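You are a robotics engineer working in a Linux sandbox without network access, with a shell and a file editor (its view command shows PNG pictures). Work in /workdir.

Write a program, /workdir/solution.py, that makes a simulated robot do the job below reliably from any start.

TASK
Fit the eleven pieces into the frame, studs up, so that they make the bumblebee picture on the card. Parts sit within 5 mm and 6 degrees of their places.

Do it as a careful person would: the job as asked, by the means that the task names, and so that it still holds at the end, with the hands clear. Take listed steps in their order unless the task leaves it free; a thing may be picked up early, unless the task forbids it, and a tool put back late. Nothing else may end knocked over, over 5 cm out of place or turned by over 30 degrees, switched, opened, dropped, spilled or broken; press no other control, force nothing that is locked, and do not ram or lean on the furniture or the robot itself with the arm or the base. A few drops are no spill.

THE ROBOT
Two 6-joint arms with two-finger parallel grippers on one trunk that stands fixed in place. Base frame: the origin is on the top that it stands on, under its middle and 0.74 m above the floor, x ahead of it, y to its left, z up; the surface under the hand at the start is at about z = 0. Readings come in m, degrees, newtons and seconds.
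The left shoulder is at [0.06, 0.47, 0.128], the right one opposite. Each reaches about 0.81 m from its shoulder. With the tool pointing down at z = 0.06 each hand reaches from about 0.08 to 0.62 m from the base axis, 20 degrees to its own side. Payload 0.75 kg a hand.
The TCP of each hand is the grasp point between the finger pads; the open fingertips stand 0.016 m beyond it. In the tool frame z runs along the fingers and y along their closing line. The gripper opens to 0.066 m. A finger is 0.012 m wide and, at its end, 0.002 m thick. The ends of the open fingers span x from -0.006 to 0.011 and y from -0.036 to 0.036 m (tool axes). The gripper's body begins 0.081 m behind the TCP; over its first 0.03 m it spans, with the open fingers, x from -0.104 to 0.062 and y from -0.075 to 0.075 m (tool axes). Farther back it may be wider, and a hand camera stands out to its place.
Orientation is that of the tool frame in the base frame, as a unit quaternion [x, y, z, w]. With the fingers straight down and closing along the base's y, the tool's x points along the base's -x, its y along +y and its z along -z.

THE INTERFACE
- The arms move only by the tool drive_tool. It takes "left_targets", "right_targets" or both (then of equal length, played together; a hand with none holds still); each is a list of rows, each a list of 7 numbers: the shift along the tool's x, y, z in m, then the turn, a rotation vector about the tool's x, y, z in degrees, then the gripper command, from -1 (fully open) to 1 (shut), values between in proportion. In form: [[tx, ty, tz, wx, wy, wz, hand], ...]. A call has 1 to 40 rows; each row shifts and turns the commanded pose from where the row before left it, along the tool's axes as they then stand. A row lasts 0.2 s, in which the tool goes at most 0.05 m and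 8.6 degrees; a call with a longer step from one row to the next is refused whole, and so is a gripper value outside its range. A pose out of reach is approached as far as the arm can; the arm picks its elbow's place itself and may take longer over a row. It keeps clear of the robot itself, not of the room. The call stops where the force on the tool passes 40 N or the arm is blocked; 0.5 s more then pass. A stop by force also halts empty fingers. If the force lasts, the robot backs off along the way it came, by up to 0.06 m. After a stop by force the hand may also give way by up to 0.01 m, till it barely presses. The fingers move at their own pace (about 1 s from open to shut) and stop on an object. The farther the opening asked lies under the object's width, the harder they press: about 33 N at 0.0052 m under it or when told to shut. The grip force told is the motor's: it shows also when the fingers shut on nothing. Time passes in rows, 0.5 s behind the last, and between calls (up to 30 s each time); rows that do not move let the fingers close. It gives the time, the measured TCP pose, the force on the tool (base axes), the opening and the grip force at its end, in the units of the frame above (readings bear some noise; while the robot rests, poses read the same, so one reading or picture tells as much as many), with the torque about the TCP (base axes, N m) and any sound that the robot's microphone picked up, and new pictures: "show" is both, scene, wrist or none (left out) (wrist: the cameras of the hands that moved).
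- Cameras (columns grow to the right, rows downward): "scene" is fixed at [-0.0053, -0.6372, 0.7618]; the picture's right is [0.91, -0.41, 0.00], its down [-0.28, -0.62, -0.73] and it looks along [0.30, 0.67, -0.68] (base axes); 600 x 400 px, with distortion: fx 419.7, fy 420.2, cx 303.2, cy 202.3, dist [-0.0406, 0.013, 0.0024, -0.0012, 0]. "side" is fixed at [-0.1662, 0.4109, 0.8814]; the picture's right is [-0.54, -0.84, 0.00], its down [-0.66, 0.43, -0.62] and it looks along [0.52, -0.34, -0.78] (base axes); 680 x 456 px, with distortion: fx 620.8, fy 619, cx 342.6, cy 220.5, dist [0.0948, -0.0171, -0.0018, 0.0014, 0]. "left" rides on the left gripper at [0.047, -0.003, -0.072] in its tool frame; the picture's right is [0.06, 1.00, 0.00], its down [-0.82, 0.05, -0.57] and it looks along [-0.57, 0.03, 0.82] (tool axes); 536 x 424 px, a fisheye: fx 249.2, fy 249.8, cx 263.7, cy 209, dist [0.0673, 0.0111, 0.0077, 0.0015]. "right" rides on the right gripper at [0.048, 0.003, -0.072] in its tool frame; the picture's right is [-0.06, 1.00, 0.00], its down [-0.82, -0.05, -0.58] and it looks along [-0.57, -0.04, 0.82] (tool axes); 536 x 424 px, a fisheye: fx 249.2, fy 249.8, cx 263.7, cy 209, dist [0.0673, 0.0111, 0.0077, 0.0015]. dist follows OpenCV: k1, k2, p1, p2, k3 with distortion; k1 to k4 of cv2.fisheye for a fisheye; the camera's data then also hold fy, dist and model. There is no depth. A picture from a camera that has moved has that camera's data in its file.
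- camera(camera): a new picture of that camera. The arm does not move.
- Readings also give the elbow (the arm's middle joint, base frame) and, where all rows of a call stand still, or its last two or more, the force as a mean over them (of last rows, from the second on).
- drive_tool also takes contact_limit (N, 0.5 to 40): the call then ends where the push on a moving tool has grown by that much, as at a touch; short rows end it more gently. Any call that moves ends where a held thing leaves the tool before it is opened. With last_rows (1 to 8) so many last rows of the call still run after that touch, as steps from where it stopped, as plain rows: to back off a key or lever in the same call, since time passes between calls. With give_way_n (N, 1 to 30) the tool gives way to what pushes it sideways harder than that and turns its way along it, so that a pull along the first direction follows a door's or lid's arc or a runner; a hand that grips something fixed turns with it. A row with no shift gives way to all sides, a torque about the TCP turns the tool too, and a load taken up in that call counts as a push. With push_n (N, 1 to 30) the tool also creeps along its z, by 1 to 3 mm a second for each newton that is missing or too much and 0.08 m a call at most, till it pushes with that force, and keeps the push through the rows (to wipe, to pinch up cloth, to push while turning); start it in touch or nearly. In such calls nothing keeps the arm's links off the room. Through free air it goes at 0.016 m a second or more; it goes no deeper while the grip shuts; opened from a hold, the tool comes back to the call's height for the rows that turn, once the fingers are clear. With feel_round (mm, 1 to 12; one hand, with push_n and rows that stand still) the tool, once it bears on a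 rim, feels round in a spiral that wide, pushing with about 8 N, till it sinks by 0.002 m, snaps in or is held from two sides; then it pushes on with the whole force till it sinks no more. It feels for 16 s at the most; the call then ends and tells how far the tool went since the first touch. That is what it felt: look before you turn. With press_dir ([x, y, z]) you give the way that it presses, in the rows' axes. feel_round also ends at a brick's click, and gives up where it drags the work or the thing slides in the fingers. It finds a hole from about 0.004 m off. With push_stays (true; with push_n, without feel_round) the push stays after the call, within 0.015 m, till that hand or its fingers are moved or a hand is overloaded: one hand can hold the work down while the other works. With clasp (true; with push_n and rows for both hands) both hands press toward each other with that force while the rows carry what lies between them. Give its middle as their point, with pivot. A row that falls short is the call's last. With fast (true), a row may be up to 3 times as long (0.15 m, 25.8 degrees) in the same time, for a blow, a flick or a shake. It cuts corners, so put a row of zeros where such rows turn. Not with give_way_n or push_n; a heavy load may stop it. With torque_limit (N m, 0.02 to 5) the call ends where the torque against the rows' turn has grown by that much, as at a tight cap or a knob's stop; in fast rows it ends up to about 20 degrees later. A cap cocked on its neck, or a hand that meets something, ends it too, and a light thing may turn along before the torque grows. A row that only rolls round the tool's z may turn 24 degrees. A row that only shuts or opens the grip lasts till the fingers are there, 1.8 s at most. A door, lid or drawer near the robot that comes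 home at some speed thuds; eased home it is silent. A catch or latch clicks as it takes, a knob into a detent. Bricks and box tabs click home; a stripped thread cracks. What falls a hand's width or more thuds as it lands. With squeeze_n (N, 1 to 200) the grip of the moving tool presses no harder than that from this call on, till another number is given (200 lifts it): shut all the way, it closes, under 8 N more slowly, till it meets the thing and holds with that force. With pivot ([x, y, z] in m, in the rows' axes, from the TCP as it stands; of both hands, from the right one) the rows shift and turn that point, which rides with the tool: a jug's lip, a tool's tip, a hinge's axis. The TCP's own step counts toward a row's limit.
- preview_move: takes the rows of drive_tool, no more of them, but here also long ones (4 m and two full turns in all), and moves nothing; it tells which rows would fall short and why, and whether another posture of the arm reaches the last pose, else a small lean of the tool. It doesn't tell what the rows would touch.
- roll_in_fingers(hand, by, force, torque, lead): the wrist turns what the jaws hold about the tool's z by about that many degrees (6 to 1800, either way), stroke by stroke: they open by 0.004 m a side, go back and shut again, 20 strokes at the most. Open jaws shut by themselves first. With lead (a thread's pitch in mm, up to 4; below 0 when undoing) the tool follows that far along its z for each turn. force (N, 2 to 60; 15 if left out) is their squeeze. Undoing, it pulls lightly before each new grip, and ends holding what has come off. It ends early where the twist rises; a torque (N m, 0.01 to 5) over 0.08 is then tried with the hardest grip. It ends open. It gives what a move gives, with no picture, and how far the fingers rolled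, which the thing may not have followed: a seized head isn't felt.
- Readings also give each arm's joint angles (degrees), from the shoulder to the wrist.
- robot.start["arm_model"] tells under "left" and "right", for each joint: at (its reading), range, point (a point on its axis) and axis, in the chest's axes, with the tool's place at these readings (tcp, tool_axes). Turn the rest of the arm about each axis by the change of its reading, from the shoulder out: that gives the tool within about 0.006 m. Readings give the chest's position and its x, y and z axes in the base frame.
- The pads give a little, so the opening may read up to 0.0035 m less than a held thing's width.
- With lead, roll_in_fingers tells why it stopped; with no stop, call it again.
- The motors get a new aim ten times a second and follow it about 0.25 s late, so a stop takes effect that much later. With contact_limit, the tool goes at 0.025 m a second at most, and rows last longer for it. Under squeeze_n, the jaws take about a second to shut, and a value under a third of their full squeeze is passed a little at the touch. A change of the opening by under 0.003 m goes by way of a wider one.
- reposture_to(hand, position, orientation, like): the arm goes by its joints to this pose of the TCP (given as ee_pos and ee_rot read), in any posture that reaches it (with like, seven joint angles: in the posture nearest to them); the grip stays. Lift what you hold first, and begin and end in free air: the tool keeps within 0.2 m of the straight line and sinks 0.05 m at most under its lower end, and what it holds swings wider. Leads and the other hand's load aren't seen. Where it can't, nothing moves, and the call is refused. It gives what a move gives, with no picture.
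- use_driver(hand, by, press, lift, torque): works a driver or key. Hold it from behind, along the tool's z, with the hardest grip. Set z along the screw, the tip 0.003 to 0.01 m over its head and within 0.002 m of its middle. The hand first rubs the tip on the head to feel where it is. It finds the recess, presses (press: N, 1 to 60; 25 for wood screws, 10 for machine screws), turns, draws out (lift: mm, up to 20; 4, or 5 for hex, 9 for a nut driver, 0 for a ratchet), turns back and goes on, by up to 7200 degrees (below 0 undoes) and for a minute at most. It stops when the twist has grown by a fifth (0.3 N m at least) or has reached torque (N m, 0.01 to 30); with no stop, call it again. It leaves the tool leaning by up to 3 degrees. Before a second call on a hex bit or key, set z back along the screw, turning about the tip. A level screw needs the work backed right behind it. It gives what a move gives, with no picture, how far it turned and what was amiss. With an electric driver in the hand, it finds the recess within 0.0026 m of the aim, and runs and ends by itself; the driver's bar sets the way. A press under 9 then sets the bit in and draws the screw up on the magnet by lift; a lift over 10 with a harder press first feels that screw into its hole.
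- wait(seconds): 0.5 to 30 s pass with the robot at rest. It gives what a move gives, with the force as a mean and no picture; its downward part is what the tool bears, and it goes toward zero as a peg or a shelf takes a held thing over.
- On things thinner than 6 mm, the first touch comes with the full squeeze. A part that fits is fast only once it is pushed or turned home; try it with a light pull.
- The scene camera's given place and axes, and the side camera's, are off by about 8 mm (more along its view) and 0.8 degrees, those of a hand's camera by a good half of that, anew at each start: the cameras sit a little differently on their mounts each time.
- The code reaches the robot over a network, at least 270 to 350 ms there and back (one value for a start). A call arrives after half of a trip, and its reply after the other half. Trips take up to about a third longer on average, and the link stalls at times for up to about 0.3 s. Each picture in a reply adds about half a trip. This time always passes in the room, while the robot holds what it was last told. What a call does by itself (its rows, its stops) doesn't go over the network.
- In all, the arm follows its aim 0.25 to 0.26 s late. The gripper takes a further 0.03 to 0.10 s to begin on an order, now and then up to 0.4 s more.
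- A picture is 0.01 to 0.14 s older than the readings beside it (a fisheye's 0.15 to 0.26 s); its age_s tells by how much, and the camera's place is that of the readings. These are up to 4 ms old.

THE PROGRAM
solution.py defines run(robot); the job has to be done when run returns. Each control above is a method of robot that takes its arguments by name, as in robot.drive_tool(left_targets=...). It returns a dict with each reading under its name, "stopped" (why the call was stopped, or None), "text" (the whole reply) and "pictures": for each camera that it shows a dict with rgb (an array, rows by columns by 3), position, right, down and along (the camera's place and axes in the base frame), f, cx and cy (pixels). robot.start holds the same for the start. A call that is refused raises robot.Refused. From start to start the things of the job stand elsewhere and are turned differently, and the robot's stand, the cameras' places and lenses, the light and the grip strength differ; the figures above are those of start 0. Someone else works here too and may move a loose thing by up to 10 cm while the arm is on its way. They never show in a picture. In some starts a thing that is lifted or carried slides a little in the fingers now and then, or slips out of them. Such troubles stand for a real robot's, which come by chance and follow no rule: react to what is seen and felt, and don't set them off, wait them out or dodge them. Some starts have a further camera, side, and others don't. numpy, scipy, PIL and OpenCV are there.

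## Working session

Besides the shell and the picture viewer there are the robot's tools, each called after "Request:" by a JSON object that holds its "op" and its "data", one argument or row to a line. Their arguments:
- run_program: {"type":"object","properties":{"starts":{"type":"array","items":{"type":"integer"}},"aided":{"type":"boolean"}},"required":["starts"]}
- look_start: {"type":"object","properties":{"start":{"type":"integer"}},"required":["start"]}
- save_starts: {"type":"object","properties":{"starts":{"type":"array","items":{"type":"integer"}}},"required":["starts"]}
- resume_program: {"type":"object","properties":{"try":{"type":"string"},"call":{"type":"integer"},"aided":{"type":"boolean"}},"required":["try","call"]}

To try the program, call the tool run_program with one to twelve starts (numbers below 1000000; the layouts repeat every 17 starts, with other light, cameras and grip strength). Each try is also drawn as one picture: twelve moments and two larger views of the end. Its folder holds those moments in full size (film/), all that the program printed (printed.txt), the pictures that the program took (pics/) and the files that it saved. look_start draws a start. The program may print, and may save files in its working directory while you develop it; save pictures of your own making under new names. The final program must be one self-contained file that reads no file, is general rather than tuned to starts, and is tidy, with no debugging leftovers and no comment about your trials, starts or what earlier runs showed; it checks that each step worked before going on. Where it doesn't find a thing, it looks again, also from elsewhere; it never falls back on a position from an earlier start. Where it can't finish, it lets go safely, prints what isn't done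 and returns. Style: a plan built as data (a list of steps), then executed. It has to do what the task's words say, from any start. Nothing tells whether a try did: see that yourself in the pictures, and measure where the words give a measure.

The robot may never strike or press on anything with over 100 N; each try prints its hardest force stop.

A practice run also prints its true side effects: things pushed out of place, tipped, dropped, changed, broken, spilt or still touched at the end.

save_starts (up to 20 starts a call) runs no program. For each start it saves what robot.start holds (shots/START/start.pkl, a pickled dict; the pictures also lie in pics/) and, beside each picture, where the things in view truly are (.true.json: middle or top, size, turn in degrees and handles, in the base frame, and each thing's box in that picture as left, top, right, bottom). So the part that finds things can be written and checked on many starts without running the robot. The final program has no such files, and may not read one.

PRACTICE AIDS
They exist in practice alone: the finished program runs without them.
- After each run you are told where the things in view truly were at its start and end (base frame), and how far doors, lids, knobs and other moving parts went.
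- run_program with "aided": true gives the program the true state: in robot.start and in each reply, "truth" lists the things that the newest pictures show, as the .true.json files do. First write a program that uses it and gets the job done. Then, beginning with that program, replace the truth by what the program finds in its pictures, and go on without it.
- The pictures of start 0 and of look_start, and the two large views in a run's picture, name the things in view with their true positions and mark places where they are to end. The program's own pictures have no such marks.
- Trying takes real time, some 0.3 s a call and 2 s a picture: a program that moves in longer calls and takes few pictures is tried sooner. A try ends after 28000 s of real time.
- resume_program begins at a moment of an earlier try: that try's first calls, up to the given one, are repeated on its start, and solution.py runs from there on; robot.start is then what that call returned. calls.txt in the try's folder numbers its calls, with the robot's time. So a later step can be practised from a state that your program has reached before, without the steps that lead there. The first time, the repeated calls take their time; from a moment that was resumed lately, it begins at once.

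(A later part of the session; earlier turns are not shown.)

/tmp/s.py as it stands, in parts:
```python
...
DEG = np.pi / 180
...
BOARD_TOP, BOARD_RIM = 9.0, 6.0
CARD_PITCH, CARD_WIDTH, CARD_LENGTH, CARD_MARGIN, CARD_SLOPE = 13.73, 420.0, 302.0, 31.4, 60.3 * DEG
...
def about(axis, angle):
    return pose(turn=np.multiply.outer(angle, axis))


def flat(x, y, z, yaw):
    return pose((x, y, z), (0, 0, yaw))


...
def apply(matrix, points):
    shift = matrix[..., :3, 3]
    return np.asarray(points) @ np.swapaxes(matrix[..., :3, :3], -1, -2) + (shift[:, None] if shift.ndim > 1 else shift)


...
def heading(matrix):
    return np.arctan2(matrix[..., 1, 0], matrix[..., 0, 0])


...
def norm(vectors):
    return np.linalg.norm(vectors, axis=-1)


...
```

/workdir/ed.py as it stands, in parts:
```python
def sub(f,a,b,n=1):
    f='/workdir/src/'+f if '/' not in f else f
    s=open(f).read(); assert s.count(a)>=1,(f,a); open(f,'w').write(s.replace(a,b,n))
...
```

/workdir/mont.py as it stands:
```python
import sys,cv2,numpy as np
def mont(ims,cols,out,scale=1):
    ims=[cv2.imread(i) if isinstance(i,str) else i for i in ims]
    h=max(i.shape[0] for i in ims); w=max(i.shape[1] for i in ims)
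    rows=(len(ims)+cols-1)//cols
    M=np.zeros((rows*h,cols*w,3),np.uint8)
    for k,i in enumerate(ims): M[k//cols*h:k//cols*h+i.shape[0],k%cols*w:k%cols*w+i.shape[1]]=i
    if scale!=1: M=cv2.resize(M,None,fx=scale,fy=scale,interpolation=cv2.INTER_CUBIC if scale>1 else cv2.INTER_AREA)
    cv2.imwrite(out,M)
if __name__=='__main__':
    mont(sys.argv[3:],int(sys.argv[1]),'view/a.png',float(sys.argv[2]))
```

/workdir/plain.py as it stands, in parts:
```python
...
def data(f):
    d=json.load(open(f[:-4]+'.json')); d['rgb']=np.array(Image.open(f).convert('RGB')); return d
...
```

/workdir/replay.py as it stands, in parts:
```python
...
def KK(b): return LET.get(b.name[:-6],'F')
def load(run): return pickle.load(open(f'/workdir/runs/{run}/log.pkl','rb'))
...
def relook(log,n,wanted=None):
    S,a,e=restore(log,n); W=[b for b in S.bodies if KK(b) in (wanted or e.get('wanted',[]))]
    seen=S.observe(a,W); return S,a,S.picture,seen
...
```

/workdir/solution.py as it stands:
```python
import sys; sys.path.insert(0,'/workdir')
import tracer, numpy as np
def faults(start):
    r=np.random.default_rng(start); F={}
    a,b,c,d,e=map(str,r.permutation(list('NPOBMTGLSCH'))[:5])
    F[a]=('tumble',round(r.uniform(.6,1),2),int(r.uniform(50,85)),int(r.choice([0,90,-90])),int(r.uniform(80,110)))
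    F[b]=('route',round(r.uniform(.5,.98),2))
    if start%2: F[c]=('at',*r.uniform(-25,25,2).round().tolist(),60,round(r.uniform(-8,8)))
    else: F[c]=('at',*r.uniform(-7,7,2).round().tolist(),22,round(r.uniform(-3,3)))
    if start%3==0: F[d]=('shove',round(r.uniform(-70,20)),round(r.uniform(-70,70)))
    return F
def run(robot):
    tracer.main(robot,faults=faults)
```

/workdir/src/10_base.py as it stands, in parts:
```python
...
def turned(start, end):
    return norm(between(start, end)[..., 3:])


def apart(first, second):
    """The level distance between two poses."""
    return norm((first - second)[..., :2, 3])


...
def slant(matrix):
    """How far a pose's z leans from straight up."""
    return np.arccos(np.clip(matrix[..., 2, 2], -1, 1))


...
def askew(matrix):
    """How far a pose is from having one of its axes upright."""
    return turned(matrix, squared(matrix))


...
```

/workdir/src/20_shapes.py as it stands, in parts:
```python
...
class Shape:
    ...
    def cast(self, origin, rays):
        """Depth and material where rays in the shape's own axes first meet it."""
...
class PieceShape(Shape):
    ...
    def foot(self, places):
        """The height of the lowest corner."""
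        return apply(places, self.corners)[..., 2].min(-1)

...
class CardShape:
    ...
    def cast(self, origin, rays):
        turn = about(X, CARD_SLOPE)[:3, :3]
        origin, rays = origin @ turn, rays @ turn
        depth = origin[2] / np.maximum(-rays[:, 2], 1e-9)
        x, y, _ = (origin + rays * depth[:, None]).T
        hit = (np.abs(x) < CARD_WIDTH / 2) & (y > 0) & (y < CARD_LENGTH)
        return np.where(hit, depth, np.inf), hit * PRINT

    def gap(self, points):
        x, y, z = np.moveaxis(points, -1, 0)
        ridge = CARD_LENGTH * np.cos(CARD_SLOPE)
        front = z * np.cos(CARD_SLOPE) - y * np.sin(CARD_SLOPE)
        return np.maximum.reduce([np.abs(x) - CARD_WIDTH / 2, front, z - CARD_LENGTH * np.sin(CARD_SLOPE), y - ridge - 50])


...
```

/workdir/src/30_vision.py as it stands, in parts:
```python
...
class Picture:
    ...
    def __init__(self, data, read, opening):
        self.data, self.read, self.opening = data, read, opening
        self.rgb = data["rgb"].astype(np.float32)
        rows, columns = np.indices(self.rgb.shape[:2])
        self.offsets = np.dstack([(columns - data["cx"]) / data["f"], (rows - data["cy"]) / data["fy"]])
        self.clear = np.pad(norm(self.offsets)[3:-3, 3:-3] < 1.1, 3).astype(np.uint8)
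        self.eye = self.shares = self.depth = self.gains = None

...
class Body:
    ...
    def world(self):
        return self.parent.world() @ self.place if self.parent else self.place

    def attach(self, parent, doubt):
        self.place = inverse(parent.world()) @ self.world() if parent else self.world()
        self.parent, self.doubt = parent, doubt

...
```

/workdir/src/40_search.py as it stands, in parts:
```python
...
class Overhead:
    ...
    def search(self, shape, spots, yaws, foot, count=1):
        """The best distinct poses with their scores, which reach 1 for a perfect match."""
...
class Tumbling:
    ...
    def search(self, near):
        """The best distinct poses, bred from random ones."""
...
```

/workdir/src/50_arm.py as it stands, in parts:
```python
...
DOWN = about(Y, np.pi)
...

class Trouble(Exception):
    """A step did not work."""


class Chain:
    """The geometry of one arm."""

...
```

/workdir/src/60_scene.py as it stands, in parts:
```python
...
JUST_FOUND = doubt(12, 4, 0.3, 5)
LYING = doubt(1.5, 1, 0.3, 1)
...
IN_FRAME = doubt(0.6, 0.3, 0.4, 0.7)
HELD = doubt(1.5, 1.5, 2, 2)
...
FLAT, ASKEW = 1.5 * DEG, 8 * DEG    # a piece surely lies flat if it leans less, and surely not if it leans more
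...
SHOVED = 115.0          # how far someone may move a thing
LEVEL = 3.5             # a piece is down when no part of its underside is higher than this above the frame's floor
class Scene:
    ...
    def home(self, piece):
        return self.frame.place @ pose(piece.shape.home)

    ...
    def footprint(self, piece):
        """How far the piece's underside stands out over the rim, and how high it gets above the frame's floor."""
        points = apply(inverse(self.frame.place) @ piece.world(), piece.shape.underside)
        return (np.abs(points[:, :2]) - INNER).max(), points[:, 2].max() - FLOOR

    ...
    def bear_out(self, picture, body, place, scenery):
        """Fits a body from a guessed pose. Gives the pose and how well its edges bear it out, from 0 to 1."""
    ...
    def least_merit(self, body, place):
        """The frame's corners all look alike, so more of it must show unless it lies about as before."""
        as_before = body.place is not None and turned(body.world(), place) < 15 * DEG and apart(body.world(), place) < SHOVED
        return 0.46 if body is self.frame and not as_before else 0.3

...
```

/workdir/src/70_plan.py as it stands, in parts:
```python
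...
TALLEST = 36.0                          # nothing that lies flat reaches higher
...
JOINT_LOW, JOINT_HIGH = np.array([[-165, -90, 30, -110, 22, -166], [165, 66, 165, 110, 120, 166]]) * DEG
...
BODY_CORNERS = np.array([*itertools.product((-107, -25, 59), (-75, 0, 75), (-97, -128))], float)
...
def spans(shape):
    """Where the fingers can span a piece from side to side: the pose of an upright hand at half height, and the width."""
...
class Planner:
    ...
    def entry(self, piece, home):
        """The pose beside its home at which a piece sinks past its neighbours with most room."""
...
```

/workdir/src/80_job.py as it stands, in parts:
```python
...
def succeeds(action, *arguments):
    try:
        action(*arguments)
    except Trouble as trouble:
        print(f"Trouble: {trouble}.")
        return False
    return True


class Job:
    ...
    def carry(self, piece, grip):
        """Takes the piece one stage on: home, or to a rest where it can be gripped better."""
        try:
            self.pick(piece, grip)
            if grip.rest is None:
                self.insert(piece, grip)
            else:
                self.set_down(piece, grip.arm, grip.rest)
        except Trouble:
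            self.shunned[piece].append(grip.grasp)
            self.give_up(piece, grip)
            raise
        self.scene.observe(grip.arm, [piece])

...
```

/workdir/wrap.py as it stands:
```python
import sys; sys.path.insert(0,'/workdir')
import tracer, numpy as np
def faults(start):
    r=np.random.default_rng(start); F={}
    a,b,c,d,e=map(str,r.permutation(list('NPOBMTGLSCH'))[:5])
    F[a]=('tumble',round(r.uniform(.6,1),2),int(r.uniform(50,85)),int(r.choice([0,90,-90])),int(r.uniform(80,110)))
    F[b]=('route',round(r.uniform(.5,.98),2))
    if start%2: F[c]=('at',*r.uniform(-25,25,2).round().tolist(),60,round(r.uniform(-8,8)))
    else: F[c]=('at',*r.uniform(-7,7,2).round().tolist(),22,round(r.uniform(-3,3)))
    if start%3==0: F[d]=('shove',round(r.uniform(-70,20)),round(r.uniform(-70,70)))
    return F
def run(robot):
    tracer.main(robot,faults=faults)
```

```bash
cd /workdir && cp -r src old/src_022b && awk 'length>120 {print FILENAME":"FNR": "length": "$0}' src/*.py; cat ed.py; cat dev.py | head -40; cat final.py
```

```text
src/20_shapes.py:190: 123:         return np.maximum.reduce([np.abs(x) - CARD_WIDTH / 2, front, z - CARD_LENGTH * np.sin(CARD_SLOPE), y - ridge - 50])
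src/30_vision.py:75: 122:         return points[..., :2] * scale[..., None] * [self.data["f"], self.data["fy"]] + [self.data["cx"], self.data["cy"]]
src/30_vision.py:144: 124:         sure = (rising.sum(1) == 1) & (np.abs(offsets) < 2.2) & (contrast > np.where(shaded[:, 0], 60, 150)) & (rise > 0.08)
src/30_vision.py:233: 123:     depth, seen, material = (a.reshape(-1, 6) for a in cast(bodies, places, (rays / norm(rays)[..., None]).reshape(-1, 3)))
src/30_vision.py:284: 123:         counts = np.stack([np.bincount(edges["owner"], w, len(bodies)) for w in (1 - (edges["faint"] & ~met) / 2, met)], 1)
src/40_search.py:69: 131:         sunk, afloat = ((points[..., 2] - heights[cells[..., 0], cells[..., 1]]).min(1) for heights in (self.lowest, self.highest))
src/60_scene.py:74: 123:                 tries += overhead.search(body.shape, spots, heading(body.place) + np.arange(-9, 10, 3) * DEG, BOARD_TOP, 2)
src/60_scene.py:95: 125:         return sorted((entry for entry in found if entry[0] > self.least_merit(body, entry[2])), key=lambda entry: -entry[0])
src/60_scene.py:99: 125:         as_before = body.place is not None and turned(body.world(), place) < 15 * DEG and apart(body.world(), place) < SHOVED
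src/60_scene.py:106: 124:         place, share = max((self.bear_out(picture, piece, guess, scenery) for guess in guesses), key=lambda entry: entry[1])
src/60_scene.py:186: 121:                 in_frame = self.frame.place is not None and max(self.footprint(body)) < LEVEL and slant(body.world()) < 1
src/60_scene.py:187: 125:                 body.attach(*((self.frame, IN_FRAME) if in_frame else (None, LYING if askew(body.world()) < FLAT else HELD)))
src/60_scene.py:194: 123:             body.place, body.doubt = flat(*place[:2, 3], BOARD_TOP, heading(place)), JUST_FOUND * [1, 1, 0.02, 0.1, 0.1, 1]
src/70_plan.py:15: 130: GRIPPER_CORNERS = np.r_[BODY_CORNERS, [(0, -45, -30), (0, 45, -30), (-50, 0, -215), (50, 0, -215), (0, -50, -215), (0, 50, -215)]]
src/70_plan.py:32: 122:     """Where the fingers can span a piece from side to side: the pose of an upright hand at half height, and the width."""
src/70_plan.py:37: 126:             for along, flip in itertools.product((k + 0.5, k + 1) if (start, end) in runs[k + 1] else (k + 0.5,), (0, np.pi)):
src/70_plan.py:59: 121:     for (span, width), angle, depth in itertools.product([*spans(shape), *faces], np.arange(0, 360, 15) * DEG, (7, 3.5)):
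src/70_plan.py:108: 125:         return ((joints > JOINT_LOW) & (joints < JOINT_HIGH)).all(-1) & (apply(tips, BODY_CORNERS)[..., 2] > TALLEST).all(-1)
src/70_plan.py:226: 121:                 turns = about(np.cross(outward, Z) / norm(outward), tilts * DEG) @ about(Z, bearing + flips * DEG) @ DOWN
src/80_job.py:195: 123:         """Opens the fingers and lifts them clear. The piece is taken to lie below where it hung, at the height of foot."""
src/80_job.py:323: 121:         print(f"Not done: not seen in place: {', '.join(wrong)}." if wrong else "All eleven pieces lie in their places.")
def sub(f,a,b,n=1):
    f='/workdir/src/'+f if '/' not in f else f
    s=open(f).read(); assert s.count(a)>=1,(f,a); open(f,'w').write(s.replace(a,b,n))
def cut(f,a,b,new):
    f='/workdir/src/'+f if '/' not in f else f
    s=open(f).read(); i=s.index(a); j=s.index(b,i) if b else len(s); open(f,'w').write(s[:i]+new+s[j:])
import glob, glob as _g, pickle, sys, time
for _f in sorted(_g.glob('/workdir/src/*.py')): exec(compile(open(_f).read(),_f,'exec'))
from mont import mont
np.set_printoptions(precision=2,suppress=True,linewidth=200)
def overlay(pic,camera,bodies,scale=1.5,crop=None,text=None):
    I=cv2.resize(pic.data['rgb'][...,::-1],None,fx=scale,fy=scale,interpolation=cv2.INTER_CUBIC).copy()
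    e=find_edges(pic,camera,bodies,0) if bodies else None
    if e is not None:
        M=[inverse(camera.world())@b.world() for b in bodies]
        P=np.array([apply(M[o],l) for o,l in zip(e['owner'],e['local'])]); u=pic.project(P)
        d=np.abs(((e['pixels']-u)*e['normals']).sum(1))
        for p,w,dd in zip(u,e['weights'],d): cv2.circle(I,tuple(np.rint(((p+.5)*scale-.5)*8).astype(int)),8,(0,255,0) if w>0 and dd<1 else (255,0,255),-1,cv2.LINE_AA,3)
    if crop: I=I[int(crop[1]*scale):int(crop[3]*scale),int(crop[0]*scale):int(crop[2]*scale)].copy()
    if text: cv2.putText(I,text,(5,I.shape[0]-8),0,.55,(0,255,255),1,cv2.LINE_AA)
    return I
LET={v:k for k,v in NAMES.items()}
SHAPES={k:PieceShape(k) for k in NAMES}; SHAPES['F']=FrameShape(); SHAPES['board']=BoardShape(); SHAPES['card']=CardShape()
def truth_places(truth):
    out={}
    for t in truth:
        n=t['name'].replace(' mosaic piece','')
        k=LET.get(n) or {'mosaic frame':'F','grey project board':'board','picture card':'card'}.get(n)
        if k:
            c=np.array(t['centre'])*1e3
            out[k]=flat(c[0],c[1],t['foot_top_z'][0]*1e3 if k not in('board','card') else 0,t['yaw']*DEG)
            if k=='card': out[k]=out[k]@pose((0,-98,0))
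    return out
def show(T): return np.r_[T[:3,3],heading(T)/DEG,slant(T)/DEG]
"""true end state of aided runs: worst shift, turn, tilt"""
from dev import *
import glob
for f in sorted(glob.glob('runs/%s*/log.pkl'%sys.argv[1])):
    T={}; tilt={}
    for e in pickle.load(open(f,'rb')):
        if e['tag']=='pic' and e.get('raw'):
            T.update(e['truth'])
            for r in e['raw']: tilt[r['name']]=r.get('tilt',0) if 'mosaic' in r['name'] else 0
    O=np.array([between(T['F']@pose(SHAPES[k].home),T[k]) for k in NAMES])
    print(f[5:-8],'shift %.1f z %.1f..%.1f turn %.1f tilt %d'%(norm(O[:,:2]).max(),O[:,2].min(),O[:,2].max(),np.abs(O[:,5]).max()/DEG,max(tilt.values())))
```

```bash
cd /workdir && cat > e2.py <<'EOF'
from ed import sub
sub('20_shapes.py','''        ridge = CARD_LENGTH * np.cos(CARD_SLOPE)
        front = z * np.cos(CARD_SLOPE) - y * np.sin(CARD_SLOPE)
        return np.maximum.reduce([np.abs(x) - CARD_WIDTH / 2, front, z - CARD_LENGTH * np.sin(CARD_SLOPE), y - ridge - 50])''',
'''        depth, height = CARD_LENGTH * np.cos(CARD_SLOPE) + 50, CARD_LENGTH * np.sin(CARD_SLOPE)
        front = z * np.cos(CARD_SLOPE) - y * np.sin(CARD_SLOPE)
        return np.maximum.reduce([np.abs(x) - CARD_WIDTH / 2, front, z - height, y - depth])''')
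sub('30_vision.py','''        return points[..., :2] * scale[..., None] * [self.data["f"], self.data["fy"]] + [self.data["cx"], self.data["cy"]]''',
'''        return points[..., :2] * scale[..., None] * self.focus + self.centre''')
sub('30_vision.py','''        rows, columns = np.indices(self.rgb.shape[:2])
        self.offsets = np.dstack([(columns - data["cx"]) / data["f"], (rows - data["cy"]) / data["fy"]])
''','''        self.focus, self.centre = np.array([data["f"], data["fy"]]), np.array([data["cx"], data["cy"]])
        self.offsets = (np.dstack(np.indices(self.rgb.shape[:2])[::-1]) - self.centre) / self.focus
''')
sub('30_vision.py','''        sure = (rising.sum(1) == 1) & (np.abs(offsets) < 2.2) & (contrast > np.where(shaded[:, 0], 60, 150)) & (rise > 0.08)
''','''        strong = (contrast > np.where(shaded[:, 0], 60, 150)) & (rise > 0.08)
        sure = strong & (rising.sum(1) == 1) & (np.abs(offsets) < 2.2)
''')
sub('30_vision.py','''    depth, seen, material = (a.reshape(-1, 6) for a in cast(bodies, places, (rays / norm(rays)[..., None]).reshape(-1, 3)))
''','''    rays = (rays / norm(rays)[..., None]).reshape(-1, 3)
    depth, seen, material = (a.reshape(-1, 6) for a in cast(bodies, places, rays))
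''')
sub('30_vision.py','''        counts = np.stack([np.bincount(edges["owner"], w, len(bodies)) for w in (1 - (edges["faint"] & ~met) / 2, met)], 1)
''','''        expected = 1 - (edges["faint"] & ~met) / 2
        counts = np.stack([np.bincount(edges["owner"], tally, len(bodies)) for tally in (expected, met)], 1)
''')
sub('40_search.py','''        sunk, afloat = ((points[..., 2] - heights[cells[..., 0], cells[..., 1]]).min(1) for heights in (self.lowest, self.highest))
''','''        sunk, afloat = ((points[..., 2] - heights[cells[..., 0], cells[..., 1]]).min(1)
                        for heights in (self.lowest, self.highest))
''')
sub('60_scene.py','''                tries += overhead.search(body.shape, spots, heading(body.place) + np.arange(-9, 10, 3) * DEG, BOARD_TOP, 2)
''','''                yaws = heading(body.place) + np.arange(-9, 10, 3) * DEG
                tries += overhead.search(body.shape, spots, yaws, BOARD_TOP, 2)
''')
sub('60_scene.py','''        return sorted((entry for entry in found if entry[0] > self.least_merit(body, entry[2])), key=lambda entry: -entry[0])
''','''        found = [(merit, share, place) for merit, share, place in found if merit > self.least_merit(body, place)]
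        return sorted(found, key=lambda entry: -entry[0])
''')
sub('60_scene.py','''        as_before = body.place is not None and turned(body.world(), place) < 15 * DEG and apart(body.world(), place) < SHOVED
''','''        as_before = (body.place is not None and turned(body.world(), place) < 15 * DEG
                     and apart(body.world(), place) < SHOVED)
''')
sub('60_scene.py','''        place, share = max((self.bear_out(picture, piece, guess, scenery) for guess in guesses), key=lambda entry: entry[1])
''','''        found = [self.bear_out(picture, piece, guess, scenery) for guess in guesses]
        place, share = max(found, key=lambda entry: entry[1])
''')
sub('60_scene.py','''                in_frame = self.frame.place is not None and max(self.footprint(body)) < LEVEL and slant(body.world()) < 1
                body.attach(*((self.frame, IN_FRAME) if in_frame else (None, LYING if askew(body.world()) < FLAT else HELD)))
        return seen
''','''                self.lay(body)
        return seen

    def lay(self, piece):
        """Lets a piece that is down in the frame ride with it; any other lies by itself."""
        if self.frame.place is not None and max(self.footprint(piece)) < LEVEL and slant(piece.world()) < 1:
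            piece.attach(self.frame, IN_FRAME)
        else:
            piece.attach(None, LYING if askew(piece.world()) < FLAT else HELD)
''')
sub('60_scene.py','''            body.place, body.doubt = flat(*place[:2, 3], BOARD_TOP, heading(place)), JUST_FOUND * [1, 1, 0.02, 0.1, 0.1, 1]
''','''            body.place = flat(*place[:2, 3], BOARD_TOP, heading(place))
            body.doubt = JUST_FOUND * [1, 1, 0.02, 0.1, 0.1, 1]
''')
sub('60_scene.py','''        return piece.parent is self.frame and apart(piece.world(), self.home(piece)) < limits[0] \\
            and abs(heading(piece.place)) < limits[1]
''','''        return (piece.parent is self.frame and apart(piece.world(), self.home(piece)) < limits[0]
                and abs(heading(piece.place)) < limits[1])
''')
sub('70_plan.py','''GRIPPER_CORNERS = np.r_[BODY_CORNERS, [(0, -45, -30), (0, 45, -30), (-50, 0, -215), (50, 0, -215), (0, -50, -215), (0, 50, -215)]]
''','''GRIPPER_CORNERS = np.array([*BODY_CORNERS, (0, -45, -30), (0, 45, -30),
                            (-50, 0, -215), (50, 0, -215), (0, -50, -215), (0, 50, -215)])
''')
sub('70_plan.py','''    """Where the fingers can span a piece from side to side: the pose of an upright hand at half height, and the width."""''',
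'''    """Where the fingers span a piece from side to side: the pose of an upright hand at half height, and the width."""''')
sub('70_plan.py','''            for along, flip in itertools.product((k + 0.5, k + 1) if (start, end) in runs[k + 1] else (k + 0.5,), (0, np.pi)):
''','''            alongs = (k + 0.5, k + 1) if (start, end) in runs[k + 1] else (k + 0.5,)
            for along, flip in itertools.product(alongs, (0, np.pi)):
''')
sub('70_plan.py','''    for (span, width), angle, depth in itertools.product([*spans(shape), *faces], np.arange(0, 360, 15) * DEG, (7, 3.5)):
''','''    angles = np.arange(0, 360, 15) * DEG
    for (span, width), angle, depth in itertools.product([*spans(shape), *faces], angles, (7, 3.5)):
''')
sub('70_plan.py','''        return ((joints > JOINT_LOW) & (joints < JOINT_HIGH)).all(-1) & (apply(tips, BODY_CORNERS)[..., 2] > TALLEST).all(-1)
''','''        high_enough = (apply(tips, BODY_CORNERS)[..., 2] > TALLEST).all(-1)
        return high_enough & ((joints > JOINT_LOW) & (joints < JOINT_HIGH)).all(-1)
''')
sub('70_plan.py','''                turns = about(np.cross(outward, Z) / norm(outward), tilts * DEG) @ about(Z, bearing + flips * DEG) @ DOWN
''','''                leans = about(np.cross(outward, Z) / norm(outward), tilts * DEG)
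                turns = leans @ about(Z, bearing + flips * DEG) @ DOWN
''')
sub('80_job.py','''        """Opens the fingers and lifts them clear. The piece is taken to lie below where it hung, at the height of foot."""''',
'''        """Opens the fingers and lifts them clear. The piece is taken to lie below where it hung, at the height foot."""''')
sub('80_job.py','''        print(f"Not done: not seen in place: {', '.join(wrong)}." if wrong else "All eleven pieces lie in their places.")
''','''        if wrong:
            print(f"Not done. These were not seen in their places: {', '.join(wrong)}.")
        else:
            print("All eleven pieces lie in their places.")
''')
sub('50_arm.py','''class Trouble(Exception):
    """A step did not work."""
''','''class Trouble(Exception):
    """A step did not work."""


FAILURES = (Trouble, ValueError)    # the second comes from a fit or a search that has no solution
''')
sub('80_job.py','''    except Trouble as trouble:
        print''','''    except FAILURES as trouble:
        print''')
sub('80_job.py','''        except Trouble:
            self.shunned''','''        except FAILURES:
            self.shunned''')
EOF
python e2.py && awk 'length>120 {print FILENAME":"FNR": "length": "$0}' src/*.py; grep -n "\.data\b" src/*.py; python build.py /tmp/s.py && python -c "
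import ast,sys
s=open('/tmp/s.py').read(); t=ast.parse(s)
import re
names=set()
for n in t.body:
    if isinstance(n,(ast.FunctionDef,ast.ClassDef)): names.add(n.name)
    if isinstance(n,ast.ClassDef):
        for m in n.body:
            if isinstance(m,ast.FunctionDef): names.add(m.name)
    if isinstance(n,ast.Assign):
        for x in ast.walk(n.targets[0]):
            if isinstance(x,ast.Name): names.add(x.id)
print([n for n in names if len(re.findall(r'\b'+n+r'\b',s))<2])
"
```

```text
src/30_vision.py:52:        self.data, self.read, self.opening = data, read, opening
src/30_vision.py:70:        return angle * np.polyval([*self.data["dist"][::-1], 1], angle * angle)
1890 lines
[]
```

```bash
cd /workdir && export OMP_NUM_THREADS=1 OPENBLAS_NUM_THREADS=1 && cat replay.py && cat t38.py; diff wrap.py solution.py && echo same
```

```text
from dev import *
import os
def KK(b): return LET.get(b.name[:-6],'F')
def load(run): return pickle.load(open(f'/workdir/runs/{run}/log.pkl','rb'))
def restore(log,n):
    """scene, arm and picture as they were just before look n"""
    e=[e for e in log if e['tag']=='pic' and e['n']==n][0]
    class R: start=log[0]['start']
    a=Arm(R,e['side']); a.read=e['read']; a.error=e['error']; a.covariance=e['cov']; a.last_seen=e['last']; a.camera.place=e['mount']; a.width=e['width']; a.hand.place=a.tip()
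    S=Scene(); S.card.place=e['card']; S.board.place=e['board']
    for b in S.bodies:
        b.place,b.doubt,par=e['bodies'][KK(b)]; b.parent={'hand':a.hand,'F':S.frame,None:None}[par]
    S.unsure={b for b in S.bodies if KK(b) in e.get('unsure','')}
    def photo():
        p=S.picture=Picture(e['pic'],e['read'],e['width']); p.truth=e['truth']; return p
    a.photograph=photo
    return S,a,e
def relook(log,n,wanted=None):
    S,a,e=restore(log,n); W=[b for b in S.bodies if KK(b) in (wanted or e.get('wanted',[]))]
    seen=S.observe(a,W); return S,a,S.picture,seen
if __name__=='__main__':
    log=load(sys.argv[1]); ims=[]
    for n in map(int,sys.argv[3:]):
        S,a,p,seen=relook(log,n); ims.append(overlay(p,a.camera,S.known(),float(sys.argv[2]),text=str(n)+' '+''.join(map(KK,seen))))
    mont(ims,min(len(ims),max(1,int(3/float(sys.argv[2])))),'view/a.png')
# chained replay: the piece's belief is carried on from look to look
from replay import *
import re
res=[]
for spec in sys.argv[1:]:
    run,k,a0,a1=spec.split(':'); log=load(run); carry=None; out=''
    for n in range(int(a0),int(a1)+1):
        S,a,e=restore(log,n); b=S.pieces[k]
        tr=[r for r in e['raw'] if r['name'].startswith(b.name[:-6]+' mos')]
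        if b.parent is a.hand or not tr: carry=None; continue
        if carry and norm(np.array(tr[0]['centre'])-last)<0.002: b.place,b.doubt,b.parent=carry[0],carry[1],None; S.unsure.discard(b); S.unsure|={b} if carry[2] else set()
        seen=S.observe(a,[b]); carry=b.world(),b.doubt,b in S.unsure; last=np.array(tr[0]['centre'])
        if b in seen: t=slant(b.world())/DEG-tr[0].get('tilt',0); res.append((1,abs(t))); out+=' %d:%+.0f'%(n,t)
        else: res.append((0,np.nan)); out+=' %d:--'%n
    print(spec,out,flush=True)
res=np.array(res); print('seen %d/%d tilt err mean %.1f >10: %d'%(res[:,0].sum(),len(res),np.nanmean(res[:,1]),(res[:,1]>10).sum()))
same
```

```bash
cd /workdir && export OMP_NUM_THREADS=1 OPENBLAS_NUM_THREADS=1 && ls runs | tail -15 && timeout 500 python - <<'EOF'
from replay import *
log=load('022_start212')
for n in (9,10,11,12,13,14,40,41,80):
    S,a,p,seen=relook(log,n); print(n,''.join(map(KK,seen)))
EOF
grep -E "look#(9|10|11|12|13|14|40|41|80) " runs/022_start212/trace.txt | cut -c1-140
```

```text
019_start207
020_start207
021_start207
022_start212
022_start213
022_start214
022_start215
022_start216
022_start217
022_start218
022_start219
022_start220
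022_start221
022_start222
022_start223
9 PBN
10 PN
11 BN
12 FTN
13 FN
14 FN
40 FPTOMBN
41 FHPOMBN
80 FSLGPON
  45.1   look#9 l P100/100 B102/116 N156/156 hand moved [-0.1 -0.1  0.1]  2.3s
  49.9   look#10 l P84/86 N144/144 hand moved [-0.  -0.7  0. ]  2.1s
  59.8   look#11 l P!15/15 B77/79 N113/113 hand moved [ 0.1 -0.3  0.1]  held [-0.1 -0.2  0.1  0.6  0.2  0. ] 2.8s
  67.6   look#12 l F110/124 T27/27 N113/113 hand moved [0.3 0.5 0.6]  off [ 6.8 -1.2 64.  -0.1 -0.1  0.7] true [ 3.6 -0.9 63.   0. ] held [-
  72.2   look#13 l F58/68 N111/111 hand moved [ 1.9  0.3 -0.6]  off [-3.1 -0.6 16.5 -0.5 -0.2  0.6] true [-3.9  0.4 15.   0. ] held [-0.2  0
  74.7   look#14 l F76/89 N112/112 hand moved [ 0.2 -0.1  0.1]  off [-1.1  0.7 22.9  0.4 -0.3 -0.1] true [-0.9  1.1 21.  -1. ] held [-0.2  0
 258.6   look#40 l F216/231 P74/74 T51/53 O136/145 M37/37 B165/187 N28/28 hand moved [-1.1  0.3  0.1]  off [-28.2   4.6   5.9  -0.1   0.1  9
 265.4   look#41 l F197/225 H50/66 P100/100 O125/130 M123/123 B119/131 N130/131 hand moved [-0.4 -1.2 -0.6]  off [-28.3   5.3   6.2  -0.2   
 543.6   look#80 r F38/39 S41/48 L52/52 G67/70 P50/52 O51/54 B!4/4 N46/47 hand moved [-0.3  0.3 -0.1]  off [-1.1 -0.7 12.5 -0.7 -0.  -0. ] t
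```

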